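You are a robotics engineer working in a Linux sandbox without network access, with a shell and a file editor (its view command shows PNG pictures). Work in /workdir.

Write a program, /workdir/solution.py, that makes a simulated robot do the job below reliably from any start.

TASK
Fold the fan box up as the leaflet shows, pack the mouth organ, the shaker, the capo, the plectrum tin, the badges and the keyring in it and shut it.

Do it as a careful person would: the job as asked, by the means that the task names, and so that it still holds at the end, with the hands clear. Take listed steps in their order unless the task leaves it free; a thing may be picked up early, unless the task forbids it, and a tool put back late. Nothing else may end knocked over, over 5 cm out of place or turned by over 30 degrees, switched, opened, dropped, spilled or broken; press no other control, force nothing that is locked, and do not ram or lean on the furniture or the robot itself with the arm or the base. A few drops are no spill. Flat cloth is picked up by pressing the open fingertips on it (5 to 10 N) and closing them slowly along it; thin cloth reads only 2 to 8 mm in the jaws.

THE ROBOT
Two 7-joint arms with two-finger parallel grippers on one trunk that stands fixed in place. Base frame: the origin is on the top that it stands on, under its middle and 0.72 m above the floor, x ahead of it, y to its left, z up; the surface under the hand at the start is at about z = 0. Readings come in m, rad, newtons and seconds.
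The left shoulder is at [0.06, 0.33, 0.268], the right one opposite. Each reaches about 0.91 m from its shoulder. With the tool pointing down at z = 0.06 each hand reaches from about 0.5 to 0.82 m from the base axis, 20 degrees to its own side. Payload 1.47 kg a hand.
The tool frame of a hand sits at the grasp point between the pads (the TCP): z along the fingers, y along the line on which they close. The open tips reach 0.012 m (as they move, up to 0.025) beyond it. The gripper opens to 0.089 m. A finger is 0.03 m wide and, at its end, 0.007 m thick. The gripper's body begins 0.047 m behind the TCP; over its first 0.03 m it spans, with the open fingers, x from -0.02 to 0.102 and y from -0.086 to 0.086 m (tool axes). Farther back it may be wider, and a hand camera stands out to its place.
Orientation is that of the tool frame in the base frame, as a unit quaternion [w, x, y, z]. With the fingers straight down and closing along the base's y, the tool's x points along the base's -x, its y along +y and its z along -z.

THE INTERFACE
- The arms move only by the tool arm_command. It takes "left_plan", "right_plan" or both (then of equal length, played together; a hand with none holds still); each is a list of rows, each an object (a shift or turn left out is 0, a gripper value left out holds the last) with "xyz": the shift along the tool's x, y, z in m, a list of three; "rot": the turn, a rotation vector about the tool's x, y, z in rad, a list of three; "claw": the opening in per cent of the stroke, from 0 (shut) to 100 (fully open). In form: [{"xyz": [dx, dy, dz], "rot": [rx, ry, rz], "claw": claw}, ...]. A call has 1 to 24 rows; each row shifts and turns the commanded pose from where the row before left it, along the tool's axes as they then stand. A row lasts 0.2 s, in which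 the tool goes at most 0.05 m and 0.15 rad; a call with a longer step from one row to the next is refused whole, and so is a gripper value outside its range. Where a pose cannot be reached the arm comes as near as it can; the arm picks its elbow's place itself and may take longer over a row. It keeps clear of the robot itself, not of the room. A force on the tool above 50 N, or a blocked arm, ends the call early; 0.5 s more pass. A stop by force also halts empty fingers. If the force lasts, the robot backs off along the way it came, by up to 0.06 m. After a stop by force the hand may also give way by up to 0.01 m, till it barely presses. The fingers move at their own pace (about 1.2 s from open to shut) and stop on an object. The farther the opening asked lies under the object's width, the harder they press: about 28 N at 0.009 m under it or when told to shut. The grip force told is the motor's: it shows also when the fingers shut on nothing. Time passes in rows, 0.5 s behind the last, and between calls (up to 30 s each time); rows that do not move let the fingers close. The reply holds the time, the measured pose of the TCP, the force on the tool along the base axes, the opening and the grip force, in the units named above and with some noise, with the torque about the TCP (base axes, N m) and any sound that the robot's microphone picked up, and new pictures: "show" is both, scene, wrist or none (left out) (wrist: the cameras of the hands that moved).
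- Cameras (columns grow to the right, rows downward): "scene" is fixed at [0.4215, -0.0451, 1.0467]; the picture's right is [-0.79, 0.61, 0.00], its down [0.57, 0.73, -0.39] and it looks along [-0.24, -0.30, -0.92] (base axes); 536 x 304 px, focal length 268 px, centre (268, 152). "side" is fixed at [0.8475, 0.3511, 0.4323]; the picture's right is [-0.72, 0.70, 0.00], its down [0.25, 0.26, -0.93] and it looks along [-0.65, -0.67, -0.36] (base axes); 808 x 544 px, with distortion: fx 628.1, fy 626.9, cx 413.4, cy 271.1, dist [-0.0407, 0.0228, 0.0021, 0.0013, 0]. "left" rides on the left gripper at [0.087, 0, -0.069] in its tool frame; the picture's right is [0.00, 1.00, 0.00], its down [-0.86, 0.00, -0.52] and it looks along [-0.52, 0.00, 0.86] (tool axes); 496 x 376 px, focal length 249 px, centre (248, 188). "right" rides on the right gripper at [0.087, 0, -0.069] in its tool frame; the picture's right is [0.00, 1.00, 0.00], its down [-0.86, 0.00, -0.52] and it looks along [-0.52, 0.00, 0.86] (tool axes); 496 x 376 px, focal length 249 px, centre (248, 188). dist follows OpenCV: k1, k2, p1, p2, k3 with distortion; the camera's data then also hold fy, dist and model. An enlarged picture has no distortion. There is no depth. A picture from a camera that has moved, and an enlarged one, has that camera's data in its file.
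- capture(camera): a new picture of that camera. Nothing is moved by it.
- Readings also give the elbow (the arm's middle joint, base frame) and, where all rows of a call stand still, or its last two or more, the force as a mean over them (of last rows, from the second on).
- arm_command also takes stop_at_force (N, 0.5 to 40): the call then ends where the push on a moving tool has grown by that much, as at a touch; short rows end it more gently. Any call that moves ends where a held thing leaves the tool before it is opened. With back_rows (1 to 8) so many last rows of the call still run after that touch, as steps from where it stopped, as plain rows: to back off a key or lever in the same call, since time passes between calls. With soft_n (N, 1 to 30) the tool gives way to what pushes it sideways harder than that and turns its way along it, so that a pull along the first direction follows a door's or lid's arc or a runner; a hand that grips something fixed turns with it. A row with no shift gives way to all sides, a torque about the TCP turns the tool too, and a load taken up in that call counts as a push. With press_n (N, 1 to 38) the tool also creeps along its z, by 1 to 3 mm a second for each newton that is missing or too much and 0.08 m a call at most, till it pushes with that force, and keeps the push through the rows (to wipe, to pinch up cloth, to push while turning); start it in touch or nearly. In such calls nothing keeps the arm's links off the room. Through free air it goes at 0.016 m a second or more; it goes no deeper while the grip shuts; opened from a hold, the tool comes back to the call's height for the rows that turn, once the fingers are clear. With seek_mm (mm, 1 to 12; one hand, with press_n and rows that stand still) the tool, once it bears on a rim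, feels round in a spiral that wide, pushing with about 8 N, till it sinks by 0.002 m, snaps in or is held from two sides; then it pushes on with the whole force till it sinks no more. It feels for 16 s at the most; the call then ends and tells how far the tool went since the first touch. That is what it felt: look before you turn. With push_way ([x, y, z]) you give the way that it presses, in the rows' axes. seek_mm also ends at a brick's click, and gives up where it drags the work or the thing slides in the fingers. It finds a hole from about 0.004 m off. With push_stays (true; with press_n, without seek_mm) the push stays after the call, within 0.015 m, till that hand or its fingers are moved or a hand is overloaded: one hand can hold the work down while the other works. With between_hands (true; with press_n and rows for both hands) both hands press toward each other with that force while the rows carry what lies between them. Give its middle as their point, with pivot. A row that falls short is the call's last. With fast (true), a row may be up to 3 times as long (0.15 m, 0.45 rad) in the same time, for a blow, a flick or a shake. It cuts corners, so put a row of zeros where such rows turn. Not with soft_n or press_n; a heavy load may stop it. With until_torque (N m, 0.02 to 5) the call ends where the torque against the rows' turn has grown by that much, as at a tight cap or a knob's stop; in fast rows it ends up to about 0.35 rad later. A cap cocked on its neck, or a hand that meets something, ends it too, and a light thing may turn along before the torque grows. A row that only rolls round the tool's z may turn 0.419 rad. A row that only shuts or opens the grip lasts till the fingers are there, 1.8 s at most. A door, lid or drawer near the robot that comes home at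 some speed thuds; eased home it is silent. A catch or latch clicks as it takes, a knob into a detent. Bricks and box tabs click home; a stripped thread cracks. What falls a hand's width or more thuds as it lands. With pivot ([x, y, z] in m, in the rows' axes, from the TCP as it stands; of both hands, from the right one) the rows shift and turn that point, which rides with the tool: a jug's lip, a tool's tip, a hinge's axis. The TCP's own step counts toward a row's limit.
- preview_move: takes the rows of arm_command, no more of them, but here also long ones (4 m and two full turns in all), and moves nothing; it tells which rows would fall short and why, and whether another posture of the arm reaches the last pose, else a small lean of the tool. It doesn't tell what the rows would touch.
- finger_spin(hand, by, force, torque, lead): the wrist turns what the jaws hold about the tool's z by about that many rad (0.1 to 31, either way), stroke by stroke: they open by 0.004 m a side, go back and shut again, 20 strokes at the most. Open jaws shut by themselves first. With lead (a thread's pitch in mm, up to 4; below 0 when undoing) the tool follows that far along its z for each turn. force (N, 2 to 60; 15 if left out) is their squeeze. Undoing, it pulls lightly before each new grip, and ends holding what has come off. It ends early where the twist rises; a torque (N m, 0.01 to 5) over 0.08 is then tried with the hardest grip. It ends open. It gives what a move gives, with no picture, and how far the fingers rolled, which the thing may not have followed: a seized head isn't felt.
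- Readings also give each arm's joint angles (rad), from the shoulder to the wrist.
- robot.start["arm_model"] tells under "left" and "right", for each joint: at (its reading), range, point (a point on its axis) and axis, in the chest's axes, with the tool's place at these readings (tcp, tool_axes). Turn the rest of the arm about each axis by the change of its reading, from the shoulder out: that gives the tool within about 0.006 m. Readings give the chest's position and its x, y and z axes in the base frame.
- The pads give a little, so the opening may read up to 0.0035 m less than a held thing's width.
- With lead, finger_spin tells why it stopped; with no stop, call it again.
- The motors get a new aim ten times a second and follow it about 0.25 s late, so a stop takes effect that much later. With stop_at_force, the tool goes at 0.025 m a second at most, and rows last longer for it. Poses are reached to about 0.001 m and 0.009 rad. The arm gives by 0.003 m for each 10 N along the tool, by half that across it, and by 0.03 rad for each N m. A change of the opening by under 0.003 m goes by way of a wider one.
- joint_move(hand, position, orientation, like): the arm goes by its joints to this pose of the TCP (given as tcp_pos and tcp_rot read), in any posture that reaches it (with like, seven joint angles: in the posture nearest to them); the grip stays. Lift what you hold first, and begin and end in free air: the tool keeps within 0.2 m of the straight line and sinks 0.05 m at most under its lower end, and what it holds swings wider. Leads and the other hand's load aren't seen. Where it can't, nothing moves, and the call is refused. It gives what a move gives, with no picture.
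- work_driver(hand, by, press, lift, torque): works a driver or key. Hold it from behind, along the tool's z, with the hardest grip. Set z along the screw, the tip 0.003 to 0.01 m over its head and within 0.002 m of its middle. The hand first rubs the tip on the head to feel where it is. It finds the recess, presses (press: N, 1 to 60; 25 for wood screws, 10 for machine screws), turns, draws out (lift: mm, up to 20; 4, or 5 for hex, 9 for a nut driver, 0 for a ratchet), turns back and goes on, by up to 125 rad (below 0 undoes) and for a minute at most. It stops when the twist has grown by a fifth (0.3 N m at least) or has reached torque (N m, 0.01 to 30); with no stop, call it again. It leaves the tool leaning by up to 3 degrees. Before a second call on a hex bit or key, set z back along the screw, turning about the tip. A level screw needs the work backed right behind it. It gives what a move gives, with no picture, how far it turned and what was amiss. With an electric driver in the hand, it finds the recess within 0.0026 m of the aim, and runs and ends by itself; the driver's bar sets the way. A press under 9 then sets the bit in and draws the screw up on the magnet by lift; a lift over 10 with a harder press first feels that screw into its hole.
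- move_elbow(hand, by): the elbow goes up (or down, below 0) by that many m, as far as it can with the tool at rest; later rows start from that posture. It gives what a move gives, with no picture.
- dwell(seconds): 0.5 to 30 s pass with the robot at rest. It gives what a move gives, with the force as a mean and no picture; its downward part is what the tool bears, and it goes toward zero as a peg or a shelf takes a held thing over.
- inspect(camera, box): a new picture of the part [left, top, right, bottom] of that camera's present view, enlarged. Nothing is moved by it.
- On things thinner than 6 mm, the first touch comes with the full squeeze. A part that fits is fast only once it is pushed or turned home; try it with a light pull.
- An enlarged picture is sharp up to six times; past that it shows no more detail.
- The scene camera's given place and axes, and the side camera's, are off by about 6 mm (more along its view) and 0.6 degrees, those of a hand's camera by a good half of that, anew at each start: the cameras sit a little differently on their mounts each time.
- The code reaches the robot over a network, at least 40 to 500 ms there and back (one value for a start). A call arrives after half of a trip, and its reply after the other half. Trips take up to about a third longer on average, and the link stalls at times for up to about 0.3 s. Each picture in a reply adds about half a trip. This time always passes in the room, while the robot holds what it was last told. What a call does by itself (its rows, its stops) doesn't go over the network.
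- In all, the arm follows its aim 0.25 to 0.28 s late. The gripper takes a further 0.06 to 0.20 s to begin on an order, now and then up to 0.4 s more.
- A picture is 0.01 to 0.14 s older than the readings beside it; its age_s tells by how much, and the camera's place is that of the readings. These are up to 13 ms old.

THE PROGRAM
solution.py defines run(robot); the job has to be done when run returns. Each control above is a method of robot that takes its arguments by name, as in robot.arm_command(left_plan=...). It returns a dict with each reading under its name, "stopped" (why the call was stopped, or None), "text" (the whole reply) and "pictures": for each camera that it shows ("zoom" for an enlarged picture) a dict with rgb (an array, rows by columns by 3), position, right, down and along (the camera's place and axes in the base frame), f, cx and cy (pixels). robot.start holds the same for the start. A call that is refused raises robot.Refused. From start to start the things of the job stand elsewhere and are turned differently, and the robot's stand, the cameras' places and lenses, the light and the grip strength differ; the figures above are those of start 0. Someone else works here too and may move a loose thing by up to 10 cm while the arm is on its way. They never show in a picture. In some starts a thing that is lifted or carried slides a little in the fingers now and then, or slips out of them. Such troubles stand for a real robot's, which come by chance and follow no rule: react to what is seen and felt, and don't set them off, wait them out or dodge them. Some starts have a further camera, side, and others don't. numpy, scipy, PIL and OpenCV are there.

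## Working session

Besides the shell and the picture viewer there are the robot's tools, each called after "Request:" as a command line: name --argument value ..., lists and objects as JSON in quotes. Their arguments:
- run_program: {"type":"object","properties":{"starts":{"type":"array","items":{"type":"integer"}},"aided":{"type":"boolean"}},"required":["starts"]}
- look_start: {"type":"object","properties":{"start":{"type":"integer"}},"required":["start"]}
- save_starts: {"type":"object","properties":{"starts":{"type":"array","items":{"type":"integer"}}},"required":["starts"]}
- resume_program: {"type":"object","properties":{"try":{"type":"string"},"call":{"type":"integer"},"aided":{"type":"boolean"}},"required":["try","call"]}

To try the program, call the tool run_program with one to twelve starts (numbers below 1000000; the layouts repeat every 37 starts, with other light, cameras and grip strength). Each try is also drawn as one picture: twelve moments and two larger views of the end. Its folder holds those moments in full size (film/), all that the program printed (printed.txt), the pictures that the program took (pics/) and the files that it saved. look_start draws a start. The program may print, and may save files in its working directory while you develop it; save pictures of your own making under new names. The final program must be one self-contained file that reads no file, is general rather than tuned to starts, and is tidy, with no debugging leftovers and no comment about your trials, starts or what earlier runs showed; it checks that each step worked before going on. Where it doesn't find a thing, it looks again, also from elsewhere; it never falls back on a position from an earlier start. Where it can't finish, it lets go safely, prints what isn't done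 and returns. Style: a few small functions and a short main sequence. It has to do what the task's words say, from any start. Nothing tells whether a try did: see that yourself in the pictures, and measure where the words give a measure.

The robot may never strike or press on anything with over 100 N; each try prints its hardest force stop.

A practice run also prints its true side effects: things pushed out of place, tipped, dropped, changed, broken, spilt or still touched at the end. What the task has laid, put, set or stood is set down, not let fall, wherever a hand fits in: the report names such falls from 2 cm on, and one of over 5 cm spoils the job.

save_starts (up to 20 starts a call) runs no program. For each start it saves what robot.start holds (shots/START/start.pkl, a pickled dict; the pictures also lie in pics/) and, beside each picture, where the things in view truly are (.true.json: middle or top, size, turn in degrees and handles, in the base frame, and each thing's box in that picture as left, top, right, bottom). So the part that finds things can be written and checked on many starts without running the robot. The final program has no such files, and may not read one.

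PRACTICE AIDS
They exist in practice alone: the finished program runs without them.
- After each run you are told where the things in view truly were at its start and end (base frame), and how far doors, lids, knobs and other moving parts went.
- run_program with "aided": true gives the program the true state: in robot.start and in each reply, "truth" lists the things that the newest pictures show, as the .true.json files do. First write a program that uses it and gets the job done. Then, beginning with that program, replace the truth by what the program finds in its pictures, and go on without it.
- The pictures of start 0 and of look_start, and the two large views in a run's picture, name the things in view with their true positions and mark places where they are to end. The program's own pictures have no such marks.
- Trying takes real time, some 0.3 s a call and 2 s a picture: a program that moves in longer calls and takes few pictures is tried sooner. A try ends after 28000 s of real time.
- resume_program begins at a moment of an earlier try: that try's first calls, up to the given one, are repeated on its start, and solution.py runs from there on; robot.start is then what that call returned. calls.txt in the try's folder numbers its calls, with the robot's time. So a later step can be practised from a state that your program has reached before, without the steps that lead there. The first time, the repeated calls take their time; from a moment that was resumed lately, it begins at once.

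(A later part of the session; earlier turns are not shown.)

Request:
run_program --starts '[0,2,8,11,6,15]' --aided true

```text
start 0: the program ran to its end; ended at 659 s after 330 calls; force stops 0; side effects: fan box on the floor; picture: runs/057_start0/film.png
truly, at the start (base frame, m): fan box middle [0.315, -0.147, 0.002], turned 61.0 degrees; mouth organ middle [0.172, -0.589, 0.019], turned -21.0 degrees; fan box inside top [0.313, -0.146, 0.003], turned 61.0 degrees; shaker middle [0.235, -0.442, 0.018], turned -20.0 degrees; capo middle [0.204, -0.515, 0.017], turned -25.0 degrees; plectrum tin middle [0.274, -0.632, 0.016], turned -26.0 degrees; badges middle [0.336, -0.485, 0.017], turned -23.0 degrees; keyring middle [0.305, -0.558, 0.018], turned -19.0 degrees; lead tester power switch middle [0.025, -0.928, 0.122], turned to -0.0 degrees (shut 0.0, open 50.0); fan box right side middle [0.374, -0.04, 0.002], turned to 0.0 degrees (shut 90.0, open 0.0); fan box right front ear middle [0.477, -0.097, 0.002], turned to -0.0 degrees (shut 90.0, open 0.0); fan box right back ear middle [0.272, 0.017, 0.002], turned to 0.0 degrees (shut 90.0, open 0.0); fan box front wall middle [0.417, -0.204, 0.002], turned to -0.0 degrees (shut 90.0, open 0.0); fan box wall top middle [0.443, -0.218, 0.002], turned to -0.0 degrees (shut 90.0, open 0.0); fan box back wall middle [0.212, -0.09, 0.002], turned to -0.0 degrees (shut 90.0, open 0.0); fan box inner wall middle [0.468, -0.231, 0.002], turned to 0.0 degrees (shut 90.0, open 0.0)
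truly, at the end (base frame, m): fan box middle [0.432, -0.172, 0.022], turned -61.0 degrees; mouth organ middle [0.172, -0.589, 0.019], turned -21.0 degrees; fan box inside top [0.433, -0.172, 0.024], turned -61.0 degrees; shaker middle [0.235, -0.442, 0.018], turned -20.0 degrees; capo middle [0.204, -0.515, 0.017], turned -25.0 degrees; plectrum tin middle [0.274, -0.632, 0.016], turned -26.0 degrees; badges middle [0.336, -0.485, 0.017], turned -23.0 degrees; keyring middle [0.305, -0.558, 0.018], turned -19.0 degrees; fan box inner wall middle [0.336, -0.234, 0.076], turned to 80.8 degrees (shut 90.0, open 0.0); fan box wall top middle [0.322, -0.239, 0.055], turned to 3.7 degrees (shut 90.0, open 0.0); fan box left front ear middle [0.32, -0.16, 0.05], turned to 86.6 degrees (shut 90.0, open 0.0); fan box front wall middle [0.337, -0.226, 0.034], turned to 51.4 degrees (shut 90.0, open 0.0); fan box right front ear middle [0.385, -0.277, 0.031], turned to 87.4 degrees (shut 90.0, open 0.0); fan box left side middle [0.385, -0.092, 0.061], turned to 89.1 degrees (shut 90.0, open 0.0); fan box right side middle [0.478, -0.26, 0.034], turned to 90.1 degrees (shut 90.0, open 0.0); fan box left back ear middle [0.481, -0.072, 0.065], turned to 78.5 degrees (shut 90.0, open 0.0)
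truly, parts that move: lead tester power switch turns from 0 (shut) to 50 (open) degrees: -0 at the start, -0 to -0 on the way, -0 at the end; fan box right side turns from 90 (shut) to 0 (open) degrees: 0 at the start, 0 to 161.1 on the way, 90.1 at the end; fan box right front ear turns from 90 (shut) to 0 (open) degrees: -0 at the start, -78.6 to 103 on the way, 87.4 at the end; fan box right back ear turns from 90 (shut) to 0 (open) degrees: 0 at the start, -78.6 to 95.9 on the way, 80.6 at the end; fan box front wall turns from 90 (shut) to 0 (open) degrees: -0 at the start, -0.1 to 90.6 on the way, 51.4 at the end; fan box wall top turns from 90 (shut) to 0 (open) degrees: -0 at the start, -0 to 59.7 on the way, 3.7 at the end; fan box back wall turns from 90 (shut) to 0 (open) degrees: -0 at the start, -4 to 1.1 on the way, -4 at the end; fan box inner wall turns from 90 (shut) to 0 (open) degrees: 0 at the start, -0.9 to 135.8 on the way, 80.8 at the end
t 182 n 81 TROUBLE the right hand finds no hold on the card
t 650 n326 TROUBLE the right hand finds no hold on the card
t 659 n330 TROUBLE the right hand was stopped (stopped (right hand): the held thing left the tool; the commanded pose is now the measured one)
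Stopped, because the right hand was stopped (stopped (right hand): the held thing left the tool; the commanded pose is now the measured one). Not done: tabs, right wing, left wing, flap, back wall, mouth organ, shaker, capo, plectrum tin, badges, keyring, lid.
t 659 n330 END real 998

start 2: the program ran to its end; ended at 1164 s after 614 calls; force stops 2, the hardest at 53 N; side effects: none; picture: runs/057_start2/film.png
truly, at the start (base frame, m): fan box middle [0.267, 0.189, 0.002], turned 11.0 degrees; mouth organ middle [0.315, -0.187, 0.019], turned 178.0 degrees; fan box inside top [0.266, 0.19, 0.003], turned 11.0 degrees; shaker middle [0.304, -0.346, 0.018], turned 179.0 degrees; capo middle [0.31, -0.267, 0.017], turned 174.0 degrees; plectrum tin middle [0.205, -0.179, 0.016], turned 173.0 degrees; badges middle [0.194, -0.339, 0.017], turned 176.0 degrees; keyring middle [0.2, -0.259, 0.018], turned -180.0 degrees; fan box inner wall middle [0.299, 0.017, 0.002], turned to 0.0 degrees (shut 90.0, open 0.0); fan box wall top middle [0.293, 0.045, 0.002], turned to -0.0 degrees (shut 90.0, open 0.0); fan box right front ear middle [0.408, 0.096, 0.002], turned to -0.0 degrees (shut 90.0, open 0.0); fan box front wall middle [0.288, 0.073, 0.002], turned to -0.0 degrees (shut 90.0, open 0.0); fan box left front ear middle [0.168, 0.051, 0.002], turned to -0.0 degrees (shut 90.0, open 0.0); gift board middle [0.265, -0.264, 0.004], turned 176.0 degrees; fan box right side middle [0.387, 0.211, 0.002], turned to 0.0 degrees (shut 90.0, open 0.0); fan box left side middle [0.147, 0.166, 0.002], turned to 0.0 degrees (shut 90.0, open 0.0)
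truly, at the end (base frame, m): fan box middle [0.34, 0.036, 0.002], turned 17.0 degrees; mouth organ middle [0.315, -0.187, 0.019], turned 178.0 degrees; fan box inside top [0.34, 0.038, 0.003], turned 17.0 degrees; shaker middle [0.304, -0.346, 0.018], turned 179.0 degrees; capo middle [0.31, -0.267, 0.017], turned 174.0 degrees; plectrum tin middle [0.205, -0.179, 0.016], turned 173.0 degrees; badges middle [0.194, -0.339, 0.017], turned 176.0 degrees; keyring middle [0.2, -0.259, 0.018], turned -180.0 degrees; fan box wall top middle [0.366, -0.049, 0.053], turned to 86.4 degrees (shut 90.0, open 0.0); fan box inner wall middle [0.365, -0.045, 0.028], turned to 92.8 degrees (shut 90.0, open 0.0); fan box front wall middle [0.367, -0.052, 0.027], turned to 89.4 degrees (shut 90.0, open 0.0); fan box left front ear middle [0.302, -0.068, 0.027], turned to 89.6 degrees (shut 90.0, open 0.0); fan box left side middle [0.248, 0.008, 0.027], turned to 89.8 degrees (shut 90.0, open 0.0); fan box right back ear middle [0.379, 0.146, 0.027], turned to 79.0 degrees (shut 90.0, open 0.0); fan box right front ear middle [0.43, -0.029, 0.027], turned to 89.6 degrees (shut 90.0, open 0.0); fan box right side middle [0.433, 0.064, 0.027], turned to 90.0 degrees (shut 90.0, open 0.0)
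truly, parts that move: fan box inner wall turns from 90 (shut) to 0 (open) degrees: 0 at the start, -1.6 to 100 on the way, 92.8 at the end; fan box wall top turns from 90 (shut) to 0 (open) degrees: -0 at the start, -0 to 98.3 on the way, 86.4 at the end; fan box right front ear turns from 90 (shut) to 0 (open) degrees: -0 at the start, -78.8 to 103.1 on the way, 89.6 at the end; fan box front wall turns from 90 (shut) to 0 (open) degrees: -0 at the start, -0.3 to 90.6 on the way, 89.4 at the end; fan box left front ear turns from 90 (shut) to 0 (open) degrees: -0 at the start, -78.9 to 97.3 on the way, 89.6 at the end; fan box right side turns from 90 (shut) to 0 (open) degrees: 0 at the start, 0 to 161.2 on the way, 90 at the end; fan box left side turns from 90 (shut) to 0 (open) degrees: 0 at the start, 0 to 161.3 on the way, 89.8 at the end; fan box right lid wing turns from 90 (shut) to 0 (open) degrees: 0 at the start, 0 to 0.3 on the way, 0.3 at the end
t 103 n 41 TROUBLE the left hand was stopped (stopped in row 5 (left hand): the force on the tool passed its limit at 53 N (the readings are from afte
t 140 n 57 TROUBLE the left hand was stopped (stopped in row 5 (left hand): the force on the tool passed its limit at 50 N (the readings are from afte
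t1163 n614 TROUBLE the card does not stay
Stopped, because the card does not stay. Not done: tabs, right wing, left wing, flap, back wall, mouth organ, shaker, capo, plectrum tin, badges, keyring, lid.
t1163 n614 END real 1599

start 8: the program ran to its end; ended at 964 s after 541 calls; force stops 1, the hardest at 51 N; side effects: none; picture: runs/057_start8/film.png
truly, at the start (base frame, m): fan box middle [0.159, 0.137, 0.002], turned -7.0 degrees; mouth organ middle [0.244, -0.353, 0.019], turned 18.0 degrees; fan box inside top [0.159, 0.139, 0.003], turned -7.0 degrees; shaker middle [0.199, -0.2, 0.018], turned 19.0 degrees; capo middle [0.222, -0.277, 0.017], turned 14.0 degrees; plectrum tin middle [0.35, -0.323, 0.016], turned 13.0 degrees; badges middle [0.305, -0.169, 0.017], turned 16.0 degrees; keyring middle [0.327, -0.246, 0.018], turned 20.0 degrees; fan box right front ear middle [0.266, 0.006, 0.002], turned to -0.0 degrees (shut 90.0, open 0.0); fan box right side middle [0.28, 0.122, 0.002], turned to 0.0 degrees (shut 90.0, open 0.0); gift board middle [0.265, -0.264, 0.004], turned 16.0 degrees; fan box inner wall middle [0.138, -0.036, 0.002], turned to 0.0 degrees (shut 90.0, open 0.0); fan box wall top middle [0.141, -0.008, 0.002], turned to -0.0 degrees (shut 90.0, open 0.0); fan box front wall middle [0.145, 0.021, 0.002], turned to -0.0 degrees (shut 90.0, open 0.0); fan box right back ear middle [0.294, 0.238, 0.002], turned to 0.0 degrees (shut 90.0, open 0.0)
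truly, at the end (base frame, m): fan box middle [0.379, 0.003, 0.002], turned 11.0 degrees; mouth organ middle [0.244, -0.353, 0.019], turned 18.0 degrees; fan box inside top [0.379, 0.005, 0.003], turned 11.0 degrees; shaker middle [0.199, -0.2, 0.018], turned 19.0 degrees; capo middle [0.222, -0.277, 0.017], turned 14.0 degrees; plectrum tin middle [0.35, -0.323, 0.016], turned 13.0 degrees; badges middle [0.305, -0.169, 0.017], turned 16.0 degrees; keyring middle [0.327, -0.246, 0.018], turned 20.0 degrees; fan box wall top middle [0.396, -0.084, 0.053], turned to 84.5 degrees (shut 90.0, open 0.0); fan box inner wall middle [0.395, -0.08, 0.028], turned to 94.7 degrees (shut 90.0, open 0.0); fan box front wall middle [0.396, -0.087, 0.027], turned to 89.5 degrees (shut 90.0, open 0.0); fan box left front ear middle [0.33, -0.097, 0.027], turned to 89.6 degrees (shut 90.0, open 0.0); fan box left side middle [0.284, -0.015, 0.027], turned to 90.0 degrees (shut 90.0, open 0.0); fan box right back ear middle [0.429, 0.107, 0.027], turned to 81.3 degrees (shut 90.0, open 0.0); fan box right front ear middle [0.462, -0.071, 0.027], turned to 89.6 degrees (shut 90.0, open 0.0); fan box right side middle [0.474, 0.021, 0.027], turned to 90.1 degrees (shut 90.0, open 0.0)
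truly, parts that move: fan box right front ear turns from 90 (shut) to 0 (open) degrees: -0 at the start, -78.8 to 98.2 on the way, 89.6 at the end; fan box right side turns from 90 (shut) to 0 (open) degrees: 0 at the start, 0 to 161.5 on the way, 90.1 at the end; fan box inner wall turns from 90 (shut) to 0 (open) degrees: 0 at the start, -1.6 to 100 on the way, 94.7 at the end; fan box wall top turns from 90 (shut) to 0 (open) degrees: -0 at the start, -0 to 97.5 on the way, 84.5 at the end; fan box front wall turns from 90 (shut) to 0 (open) degrees: -0 at the start, -0.7 to 90.6 on the way, 89.5 at the end; fan box right back ear turns from 90 (shut) to 0 (open) degrees: 0 at the start, -78.9 to 106.4 on the way, 81.3 at the end; fan box right lid wing turns from 90 (shut) to 0 (open) degrees: 0 at the start, 0 to 0.1 on the way, 0.1 at the end; fan box lid flap turns from 90 (shut) to 0 (open) degrees: 0 at the start, 0 to 0 on the way, 0 at the end
t 230 n108 TROUBLE the left hand was stopped (stopped in row 13 (left hand): the force on the tool passed its limit at 51 N (the readings are from aft
t 662 n353 TROUBLE the left hand finds no hold on the card
t 964 n541 TROUBLE the left hand finds no hold on the card
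Stopped, because the left hand finds no hold on the card. Not done: tabs, right wing, left wing, flap, back wall, mouth organ, shaker, capo, plectrum tin, badges, keyring, lid.
t 964 n541 END real 1408

start 11: the program ran to its end; ended at 1069 s after 586 calls; force stops 1, the hardest at 50 N; side effects: none; picture: runs/057_start11/film.png
truly, at the start (base frame, m): fan box middle [0.255, 0.014, 0.002], turned 9.0 degrees; mouth organ middle [0.225, -0.502, 0.019], turned -3.0 degrees; fan box inside top [0.254, 0.016, 0.003], turned 9.0 degrees; shaker middle [0.24, -0.343, 0.018], turned -2.0 degrees; capo middle [0.232, -0.422, 0.017], turned -7.0 degrees; plectrum tin middle [0.334, -0.512, 0.016], turned -8.0 degrees; badges middle [0.349, -0.353, 0.017], turned -5.0 degrees; keyring middle [0.342, -0.433, 0.018], turned -1.0 degrees; lead tester power switch middle [-0.075, -0.728, 0.122], turned to -0.0 degrees (shut 0.0, open 50.0); lead tester test button middle [-0.13, -0.8, 0.113], slid to -0.0 (shut 0.0, open 0.002); fan box right front ear middle [0.394, -0.082, 0.002], turned to -0.0 degrees (shut 90.0, open 0.0); fan box right side middle [0.375, 0.034, 0.002], turned to 0.0 degrees (shut 90.0, open 0.0); fan box right back ear middle [0.356, 0.149, 0.002], turned to 0.0 degrees (shut 90.0, open 0.0); fan box front wall middle [0.273, -0.102, 0.002], turned to -0.0 degrees (shut 90.0, open 0.0); fan box wall top middle [0.278, -0.13, 0.002], turned to -0.0 degrees (shut 90.0, open 0.0); fan box inner wall middle [0.283, -0.158, 0.002], turned to 0.0 degrees (shut 90.0, open 0.0)
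truly, at the end (base frame, m): fan box middle [0.337, 0.009, 0.002], turned 15.0 degrees; mouth organ middle [0.225, -0.502, 0.019], turned -3.0 degrees; fan box inside top [0.336, 0.01, 0.003], turned 15.0 degrees; shaker middle [0.24, -0.343, 0.018], turned -2.0 degrees; capo middle [0.232, -0.422, 0.017], turned -7.0 degrees; plectrum tin middle [0.334, -0.512, 0.016], turned -8.0 degrees; badges middle [0.349, -0.353, 0.017], turned -5.0 degrees; keyring middle [0.342, -0.433, 0.018], turned -1.0 degrees; fan box wall top middle [0.359, -0.077, 0.053], turned to 85.7 degrees (shut 90.0, open 0.0); fan box inner wall middle [0.358, -0.073, 0.028], turned to 93.5 degrees (shut 90.0, open 0.0); fan box front wall middle [0.36, -0.08, 0.027], turned to 89.5 degrees (shut 90.0, open 0.0); fan box left front ear middle [0.294, -0.094, 0.027], turned to 89.6 degrees (shut 90.0, open 0.0); fan box left side middle [0.244, -0.016, 0.027], turned to 90.1 degrees (shut 90.0, open 0.0); fan box right back ear middle [0.379, 0.116, 0.027], turned to 81.0 degrees (shut 90.0, open 0.0); fan box right front ear middle [0.424, -0.06, 0.027], turned to 89.6 degrees (shut 90.0, open 0.0); fan box right side middle [0.43, 0.033, 0.027], turned to 90.2 degrees (shut 90.0, open 0.0)
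truly, parts that move: lead tester power switch turns from 0 (shut) to 50 (open) degrees: -0 at the start, -0 to -0 on the way, -0 at the end; lead tester test button slides from 0 (shut) to 2 (open) mm: -0 at the start, -0 to -0 on the way, -0 at the end; fan box right front ear turns from 90 (shut) to 0 (open) degrees: -0 at the start, -78.8 to 102.1 on the way, 89.6 at the end; fan box right side turns from 90 (shut) to 0 (open) degrees: 0 at the start, 0 to 161.4 on the way, 90.2 at the end; fan box right back ear turns from 90 (shut) to 0 (open) degrees: 0 at the start, -78.9 to 104 on the way, 81 at the end; fan box front wall turns from 90 (shut) to 0 (open) degrees: -0 at the start, -0.4 to 90.6 on the way, 89.5 at the end; fan box wall top turns from 90 (shut) to 0 (open) degrees: -0 at the start, -0 to 97.6 on the way, 85.7 at the end; fan box inner wall turns from 90 (shut) to 0 (open) degrees: 0 at the start, 0 to 102.8 on the way, 93.5 at the end
t 326 n161 TROUBLE the right hand was stopped (stopped in row 23 (left hand): the force on the tool passed its limit at 50 N (the readings are from af
t1069 n586 TROUBLE the card does not stay
Stopped, because the card does not stay. Not done: tabs, right wing, left wing, flap, back wall, mouth organ, shaker, capo, plectrum tin, badges, keyring, lid.
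t1069 n586 END real 1522

start 6: the program ran to its end; ended at 1103 s after 596 calls; force stops 0; side effects: none; picture: runs/057_start6/film.png
truly, at the start (base frame, m): fan box middle [0.312, 0.184, 0.002], turned 51.0 degrees; mouth organ middle [0.229, -0.286, 0.019], turned -41.0 degrees; fan box inside top [0.311, 0.185, 0.003], turned 51.0 degrees; shaker middle [0.339, -0.169, 0.018], turned -40.0 degrees; capo middle [0.284, -0.228, 0.017], turned -45.0 degrees; plectrum tin middle [0.31, -0.361, 0.016], turned -46.0 degrees; badges middle [0.419, -0.244, 0.017], turned -43.0 degrees; keyring middle [0.364, -0.303, 0.018], turned -39.0 degrees; fan box left front ear middle [0.325, 0.015, 0.002], turned to -0.0 degrees (shut 90.0, open 0.0); fan box inner wall middle [0.447, 0.073, 0.002], turned to 0.0 degrees (shut 90.0, open 0.0); fan box wall top middle [0.425, 0.091, 0.002], turned to -0.0 degrees (shut 90.0, open 0.0); fan box front wall middle [0.403, 0.109, 0.002], turned to -0.0 degrees (shut 90.0, open 0.0); fan box left side middle [0.234, 0.09, 0.002], turned to 0.0 degrees (shut 90.0, open 0.0); gift board middle [0.317, -0.258, 0.004], turned -43.0 degrees; lead tester power switch middle [0.025, -0.578, 0.122], turned to -0.0 degrees (shut 0.0, open 50.0); fan box right front ear middle [0.48, 0.203, 0.002], turned to -0.0 degrees (shut 90.0, open 0.0)
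truly, at the end (base frame, m): fan box middle [0.324, 0.164, 0.002], turned 32.0 degrees; mouth organ middle [0.229, -0.286, 0.019], turned -41.0 degrees; fan box inside top [0.323, 0.166, 0.003], turned 32.0 degrees; shaker middle [0.339, -0.169, 0.018], turned -40.0 degrees; capo middle [0.284, -0.228, 0.017], turned -45.0 degrees; plectrum tin middle [0.31, -0.361, 0.016], turned -46.0 degrees; badges middle [0.419, -0.244, 0.017], turned -43.0 degrees; keyring middle [0.364, -0.303, 0.018], turned -39.0 degrees; fan box wall top middle [0.371, 0.089, 0.053], turned to 84.7 degrees (shut 90.0, open 0.0); fan box left front ear middle [0.314, 0.054, 0.027], turned to 89.6 degrees (shut 90.0, open 0.0); fan box left side middle [0.242, 0.113, 0.027], turned to 90.0 degrees (shut 90.0, open 0.0); fan box inner wall middle [0.369, 0.093, 0.028], turned to 94.5 degrees (shut 90.0, open 0.0); fan box front wall middle [0.373, 0.087, 0.027], turned to 89.5 degrees (shut 90.0, open 0.0); fan box right back ear middle [0.332, 0.28, 0.027], turned to 80.2 degrees (shut 90.0, open 0.0); fan box left back ear middle [0.217, 0.207, 0.027], turned to 81.0 degrees (shut 90.0, open 0.0); fan box right front ear middle [0.428, 0.125, 0.027], turned to 89.6 degrees (shut 90.0, open 0.0)
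truly, parts that move: fan box left front ear turns from 90 (shut) to 0 (open) degrees: -0 at the start, -78.8 to 94 on the way, 89.6 at the end; fan box inner wall turns from 90 (shut) to 0 (open) degrees: 0 at the start, 0 to 100.5 on the way, 94.5 at the end; fan box wall top turns from 90 (shut) to 0 (open) degrees: -0 at the start, -0 to 97.6 on the way, 84.7 at the end; fan box front wall turns from 90 (shut) to 0 (open) degrees: -0 at the start, -0.6 to 90.5 on the way, 89.5 at the end; fan box left side turns from 90 (shut) to 0 (open) degrees: 0 at the start, -0.1 to 161.6 on the way, 90 at the end; lead tester power switch turns from 0 (shut) to 50 (open) degrees: -0 at the start, -0 to -0 on the way, -0 at the end; fan box right front ear turns from 90 (shut) to 0 (open) degrees: -0 at the start, -78.6 to 95.3 on the way, 89.6 at the end; fan box right back ear turns from 90 (shut) to 0 (open) degrees: 0 at the start, -78.6 to 108.5 on the way, 80.2 at the end
t 374 n181 TROUBLE the right hand was stopped (fell short)
t 411 n201 TROUBLE the right hand was stopped (fell short)
t1103 n596 TROUBLE the card does not stay
Stopped, because the card does not stay. Not done: tabs, right wing, left wing, flap, back wall, mouth organ, shaker, capo, plectrum tin, badges, keyring, lid.
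t1103 n596 END real 1457

start 15: the program ran to its end; ended at 382 s after 109 calls; force stops 1, the hardest at 51 N; side effects: none; picture: runs/057_start15/film.png
truly, at the start (base frame, m): fan box middle [0.068, 0.158, 0.002], turned 177.0 degrees; mouth organ middle [0.25, 0.491, 0.019], turned 11.0 degrees; fan box inside top [0.067, 0.156, 0.003], turned 177.0 degrees; shaker middle [0.224, 0.649, 0.018], turned 12.0 degrees; capo middle [0.237, 0.57, 0.017], turned 7.0 degrees; plectrum tin middle [0.358, 0.509, 0.016], turned 6.0 degrees; badges middle [0.332, 0.667, 0.017], turned 9.0 degrees; keyring middle [0.345, 0.588, 0.018], turned 13.0 degrees; box leaflet middle [0.603, 0.017, 0.133], turned -89.0 degrees; gift board middle [0.281, 0.578, 0.004], turned 9.0 degrees; fan box left back ear middle [0.183, 0.035, 0.002], turned to 0.0 degrees (shut 90.0, open 0.0); fan box left side middle [0.19, 0.151, 0.002], turned to 0.0 degrees (shut 90.0, open 0.0); fan box left lid wing middle [0.167, -0.081, 0.002], turned to 0.0 degrees (shut 90.0, open 0.0); lead tester power switch middle [0.426, 0.878, 0.122], turned to -0.0 degrees (shut 0.0, open 50.0); fan box left front ear middle [0.195, 0.269, 0.002], turned to -0.0 degrees (shut 90.0, open 0.0)
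truly, at the end (base frame, m): fan box middle [0.07, 0.158, 0.002], turned 177.0 degrees; mouth organ middle [0.25, 0.491, 0.019], turned 11.0 degrees; fan box inside top [0.07, 0.156, 0.003], turned 177.0 degrees; shaker middle [0.224, 0.649, 0.018], turned 12.0 degrees; capo middle [0.237, 0.57, 0.017], turned 7.0 degrees; plectrum tin middle [0.358, 0.509, 0.016], turned 6.0 degrees; badges middle [0.332, 0.667, 0.017], turned 9.0 degrees; keyring middle [0.345, 0.588, 0.018], turned 13.0 degrees; fan box left side middle [0.192, 0.151, 0.002], turned to 0.1 degrees (shut 90.0, open 0.0); fan box left front ear middle [0.198, 0.268, 0.002], turned to 0.0 degrees (shut 90.0, open 0.0); fan box back wall middle [0.064, 0.041, 0.002], turned to 0.0 degrees (shut 90.0, open 0.0); fan box lid middle [0.058, -0.071, 0.002], turned to -0.0 degrees (shut 90.0, open 0.0); fan box left back ear middle [0.185, 0.034, 0.002], turned to 0.1 degrees (shut 90.0, open 0.0); fan box left lid wing middle [0.169, -0.081, 0.002], turned to 0.0 degrees (shut 90.0, open 0.0); fan box front wall middle [0.076, 0.275, 0.002], turned to 0.0 degrees (shut 90.0, open 0.0); fan box wall top middle [0.078, 0.304, 0.002], turned to -0.0 degrees (shut 90.0, open 0.0)
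truly, parts that move: fan box left back ear turns from 90 (shut) to 0 (open) degrees: 0 at the start, 0 to 0.1 on the way, 0.1 at the end; fan box left side turns from 90 (shut) to 0 (open) degrees: 0 at the start, 0 to 0.1 on the way, 0.1 at the end; fan box left lid wing turns from 90 (shut) to 0 (open) degrees: 0 at the start, 0 to 0 on the way, 0 at the end; lead tester power switch turns from 0 (shut) to 50 (open) degrees: -0 at the start, -0 to -0 on the way, -0 at the end; fan box left front ear turns from 90 (shut) to 0 (open) degrees: -0 at the start, -0 to -0 on the way, 0 at the end; fan box back wall turns from 90 (shut) to 0 (open) degrees: -0 at the start, -0 to 0.1 on the way, 0 at the end; fan box lid turns from 90 (shut) to 0 (open) degrees: 0 at the start, 0 to 0 on the way, -0 at the end; fan box front wall turns from 90 (shut) to 0 (open) degrees: -0 at the start, -0 to -0 on the way, 0 at the end
t 106 n 39 TROUBLE the left arm finds no way
t 163 n 54 TROUBLE the left hand was stopped (stopped in row 13 (left hand): the force on the tool passed its limit at 51 N (the readings are from aft
t 216 n 75 TROUBLE the left hand finds no hold on the card
t 223 n 81 TROUBLE there is no place at which the arms have room for the left side
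t 247 n 85 TROUBLE there is no place at which the arms have room for the left side
t 270 n 89 TROUBLE there is no place at which the arms have room for the left side
t 290 n 93 TROUBLE there is no place at which the arms have room for the left side
t 312 n 97 TROUBLE there is no place at which the arms have room for the left side
t 330 n101 TROUBLE there is no place at which the arms have room for the left side
t 354 n105 TROUBLE there is no place at which the arms have room for the left side
t 382 n109 TROUBLE there is no place at which the arms have room for the left side
Stopped, because there is no place at which the arms have room for the left side. Not done: right side, left side, right front ear, left front ear, right back ear, left back ear, front wall, inner wall, right side, left side, tabs, right wing, left wing, flap, back wall, mouth organ, shaker, capo, plectrum tin, badges, keyring, lid.
t 382 n109 END real 568
```

```bash
cd /workdir && for s in 6 8; do echo == $s; sed -n "/STAGE \['tabs/,\$p" runs/057_start$s/log.txt | cut -c1-170 | head -32; done; echo == 0;  sed -n "/STAGE \['front wall/,\$p" runs/057_start0/log.txt | grep -v check | cut -c1-170
```

```text
== 6
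t 604 n303 STAGE ['tabs'] real 821
t 604 n303   plan right 0 19 room 0.025
t 614 n306     check 5 0.95
t 619 n309     check 10 0.88
t 627 n314     check 5 0.94
t 632 n317     check 10 0.91
t 640 n322       stopped ['right_plan'] stopped in row 4 (right hand): the held thing left the tool; the commanded pose is now the measured one
t 649 n328       stopped ['right_plan'] stopped in row 3 (right hand): the held thing left the tool; the commanded pose is now the measured one
t 650 n329       stopped ['right_plan'] stopped in row 1 (right hand): the held thing left the tool; the commanded pose is now the measured one
t 669 n341       heard: click, click
t 678 n347   box (0.3024, 0.1973, 32.8) agree 0.82 err [-1.6 -1.7] -0.2 fw=90/90 rim=33/80 iw=96/99 rs=90 rfe=80/90 rbe=80/80 ls=91/90 lfe=74/90 lbe=81/81
t 678 n347   plan right 2 38 room 0.034
t 686 n349     check 5 0.88
t 691 n352     check 10 0.69
t 701 n358     check 5 0.63
t 706 n361     check 10 0.55
t 744 n387   box (0.3060, 0.1929, 32.1) agree 0.91 err [-1.  -2.1] 0.1 fw=89/90 rim=97/83 iw=28/96 rs=90 rfe=83/90 rbe=80/80 ls=91/90 lfe=74/90 lbe=81/81
t 744 n387   plan right 1 26 room 0.027
t 753 n389     check 5 0.89
t 759 n392     check 10 0.80
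t 768 n398     check 5 0.56
t 773 n401     check 10 0.72
t 814 n429   box (0.3119, 0.1831, 32.5) agree 0.89 err [-1.1 -1.9] -0.5 fw=89/90 rim=97/84 iw=26/96 rs=90 rfe=83/90 rbe=80/80 ls=92/90 lfe=74/90 lbe=81/81
t 814 n429   plan right 0 19 room 0.031
t 825 n431     check 5 0.84
t 830 n434     check 10 0.88
t 839 n440     check 5 0.60
t 844 n443     check 10 0.66
t 884 n470   box (0.3139, 0.1791, 32.4) agree 0.91 err [-1.1 -1.9] -0.6 fw=89/90 rim=99/84 iw=26/95 rs=89 rfe=83/90 rbe=80/80 ls=92/90 lfe=77/90 lbe=81/81
t 884 n470   plan right 2 19 room 0.033
t 894 n472     check 5 0.88
t 900 n475     check 10 0.88
== 8
t 612 n326 STAGE ['tabs'] real 929
t 612 n326   station ['tabs', 'right wing', 'left wing'] 0.000 (0.3400, 0.0400, 342.0) real 934
t 612 n326   station ['tabs'] 0.034 (0.3600, 0.1200, 362.0) real 936
t 625 n329     check 5 0.78
t 629 n332     check 10 0.82
t 641 n340   box (0.3609, 0.1187, 362.0) agree 0.94 err [ 0.9 -2.3] -0.0 fw=38/36 rim=5/44 iw=49/10 rs=92/90 rfe=85/85 rbe=80/82 ls=91/90 lfe=84/86 lbe=76
t 641 n340   plan right 2 13 room 0.034
t 645 n342     check 5 0.86
t 650 n345     check 10 0.88
t 662 n353 TROUBLE the left hand finds no hold on the card
t 668 n358   box (0.3602, 0.1185, 362.0) agree 0.93 err [ 0.2 -2.5] -0.0 fw=38/36 rim=4/44 iw=49/10 rs=93/90 rfe=84/85 rbe=80/82 ls=91/90 lfe=85/85 lbe=76
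t 668 n358   plan right 2 22 room 0.033
t 677 n360     check 5 0.84
t 682 n363     check 10 0.90
t 689 n368     check 5 0.87
t 694 n371     check 10 0.82
t 705 n378       stopped ['right_plan'] stopped in row 4 (right hand): the held thing left the tool; the commanded pose is now the measured one
t 708 n380       stopped ['right_plan'] stopped in row 3 (right hand): the held thing left the tool; the commanded pose is now the measured one
t 713 n384       stopped ['right_plan'] stopped in row 3 (right hand): the held thing left the tool; the commanded pose is now the measured one
t 723 n391       right hand out of reach, approached as far as the arm can: row 1 (row 1: the arm can't take that pose from this posture; short by 0.0 m and 0.052 rad)
t 729 n395       heard: click, click
t 738 n402   box (0.3626, 0.1074, 361.4) agree 0.86 err [ 0.6 -2.6] 0.4 fw=89/90 rim=71/81 iw=20/98 rs=95/90 rfe=84/90 rbe=79/81 ls=92/90 lfe=85/90 lbe=75
t 738 n402   plan right 0 41 room 0.021
t 747 n404     check 5 0.85
t 752 n407     check 10 0.86
t 762 n413     check 5 0.65
t 766 n416     check 10 0.63
t 802 n443   box (0.3610, 0.1022, 361.2) agree 0.88 err [ 0.  -1.8] 0.2 fw=89/90 rim=74/83 iw=20/96 rs=94/90 rfe=84/90 rbe=79/81 ls=92/90 lfe=85/90 lbe=76
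t 802 n443   plan right 2 1 room 0.023
t 811 n445     check 5 0.82
t 816 n448     check 10 0.88
t 825 n454     check 5 0.56
== 0
t 442 n211 STAGE ['front wall'] real 618
t 442 n211   plan right 0 12 room 0.044
t 476 n228     edge 0.0024 [11.47 -7.18  0.21]
t 497 n240   box (0.3071, -0.1303, 59.5) agree 0.93 err [0.1 0.7] 0.5 fw=44/44 rim=1/4 rs=82/83 rfe=80 rbe=81/81 ls=85/84 lfe=80/80 lbe=77/78
t 497 n240 STAGE ['inner wall'] real 700
t 497 n240   plan right 2 None room 0.086
t 528 n255   box (0.3027, -0.1288, 59.8) agree 0.92 err [-1.3  1.2] -0.2 fw=32/36 rim=9/5 iw=47/48 rs=82/83 rfe=78 rbe=82/81 ls=85/84 lfe=77/79 lbe=77/78
t 528 n255 STAGE ['right side', 'left side'] real 754
t 528 n255   plan left 3 None room 0.093
t 555 n269   box (0.3022, -0.1300, 59.7) agree 0.93 err [-1.8  1. ] -0.3 fw=32/36 rim=6/5 iw=49/48 rs=88/90 rfe=83 rbe=83/81 ls=85/84 lfe=77/79 lbe=78/78
t 555 n269   plan left 0 None room 0.053
t 578 n282   box (0.3025, -0.1293, 59.8) agree 0.94 err [-1.5  0.7] -0.2 fw=32/36 rim=4/5 iw=51/48 rs=88/90 rfe=84 rbe=83/81 ls=92/90 lfe=82/85 lbe=78/78
t 578 n282 STAGE ['tabs'] real 833
t 578 n282   plan right 0 22 room 0.030
t 617 n303       stopped ['right_plan'] stopped in row 4 (right hand): the held thing left the tool; the commanded pose is now the measured one
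t 619 n305       stopped ['right_plan'] stopped in row 3 (right hand): the held thing left the tool; the commanded pose is now the measured one
t 622 n308       stopped ['right_plan'] stopped in row 3 (right hand): the held thing left the tool; the commanded pose is now the measured one
t 650 n326 TROUBLE the right hand finds no hold on the card
t 659 n330       stopped joint_move stopped (right hand): the held thing left the tool; the commanded pose is now the measured one
t 659 n330 TROUBLE the right hand was stopped (stopped (right hand): the held thing left the tool; the commanded pose is now the measured one)
t 659 n330 END real 998
```

```bash
cd /workdir && sed -n '/^n299 /,$p' runs/057_start0/moves.txt | sed 's/l p.*| //' | cut -c1-110; ls runs/057_start0/film
```

```text
n299 t610 arm_c ['r4'] r p[ 0.3823 -0.174   0.0779] F[ 1.43 -0.74  0.84] o0.0470
n300 t611 arm_c ['r4'] r p[ 0.3794 -0.1738  0.0757] F[ 0.37 -0.33  1.53] o0.0429
n301 t613 arm_c ['r4'] r p[ 0.3766 -0.1719  0.073 ] F[ 0.49 -0.49  1.88] o0.0390
n302 t615 arm_c ['r4'] r p[ 0.3743 -0.1709  0.0701] F[ 0.49 -0.41  2.79] o0.0373
n303 t617 arm_c ['r4'] r p[ 0.3709 -0.1684  0.0676] F[-0.49 -1.03  3.55] o0.0324
n304 t618 arm_c ['r1'] r p[ 0.3711 -0.1686  0.0674] F[0.1 1.3 3.2] o0.0320
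n305 t619 arm_c ['r3'] r p[ 0.3725 -0.1696  0.0648] F[0.41 0.89 4.98] o0.0285
n306 t620 arm_c ['r1'] r p[ 0.3721 -0.1691  0.0637] F[ 0.4 -0.8  3.8] o0.0285
n307 t621 arm_c ['r3'] r p[ 0.3739 -0.1696  0.0604] F[-0.43 -1.54  5.22] o0.0257
n308 t622 arm_c ['r3'] r p[ 0.3741 -0.1696  0.0551] F[ 0.47 -0.79  5.36] o0.0252
n309 t623 arm_c ['r1'] r p[ 0.3742 -0.1697  0.0548] F[-0.2  0.3  2.7] o0.0248
n310 t625 arm_c ['r3'] r p[ 0.374  -0.1697  0.0489] F[-1.51  1.11  4.3 ] o0.0248
n311 t626 arm_c ['r3'] r p[ 0.3744 -0.1698  0.043 ] F[-2.62  1.71  6.35] o0.0248
n312 t628 arm_c ['r2'] r p[ 0.3735 -0.17    0.0421] F[1.  0.9 4.6] o0.0325
n313 t629 arm_c ['l4'] r p[ 0.3732 -0.1701  0.042 ] F[1.1 0.3 3.3] o0.0325
n314 t631 arm_c ['r4'] r p[ 0.38   -0.174   0.0438] F[ 0.2  -0.95  3.8 ] o0.0247
n315 t632 arm_c ['r1'] r p[ 0.3807 -0.1741  0.0438] F[ 0.72 -0.88  3.34] o0.0217
n316 t634 arm_c ['r1'] r p[ 0.3792 -0.1742  0.0434] F[-0.08  0.25  1.83] o0.0303
n317 t635 arm_c ['r2'] r p[ 0.3726 -0.1681  0.1003] F[ 0.2  0.2 -0.4] o0.0303
n318 t637 arm_c ['r1'] r p[ 0.373  -0.1682  0.1004] F[-0.1  -0.22 -0.18] o0.0159
n319 t639 arm_c ['r4'] r p[ 0.3732 -0.1699  0.0866] F[-0.18  0.03  0.09] o0.0142
n320 t641 arm_c ['r8'] r p[ 0.3709 -0.1699  0.0744] F[ 0.27 -0.25  0.49] o0.0095
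n321 t643 arm_c ['r5'] r p[ 0.3706 -0.1707  0.0699] F[0.61 0.26 1.84] o0.0091
n322 t644 arm_c ['r4'] r p[ 0.3708 -0.17    0.0653] F[0.26 0.05 4.01] o0.0101
n323 t646 arm_c ['r4'] r p[ 0.3716 -0.1695  0.0626] F[ 0.54 -0.47  4.65] o0.0102
n324 t648 arm_c ['r4'] r p[ 0.372  -0.1691  0.0589] F[ 0.26 -0.18  4.79] o0.0107
n325 t649 arm_c ['r4'] r p[ 0.373  -0.1706  0.0556] F[ 0.28 -0.02  4.84] o0.0114
n326 t650 arm_c ['r4'] r p[ 0.373  -0.1703  0.0523] F[ 0.22 -0.12  4.67] o0.0120
n327 t652 arm_c ['r3'] r p[ 0.356  -0.1615  0.152 ] F[-0.1 -0.2 -0.9] o0.0090
n328 t654 joint r r p[ 0.3301 -0.4803  0.3596] F[ 1.   0.4 -1.2] o0.0090
n329 t657 joint l r p[ 0.3306 -0.4805  0.3603] F[ 2.3 -0.2 -0.6] o0.0110
n330 t659 joint r r p[ 0.2808 -0.2532  0.2341] F[ 0.4  0.2 -0.6] o0.0255
00_0s.png
01_26s.png
02_73s.png
03_106s.png
04_134s.png
05_168s.png
06_223s.png
07_286s.png
08_357s.png
09_442s.png
10_551s.png
11_659s.png
```

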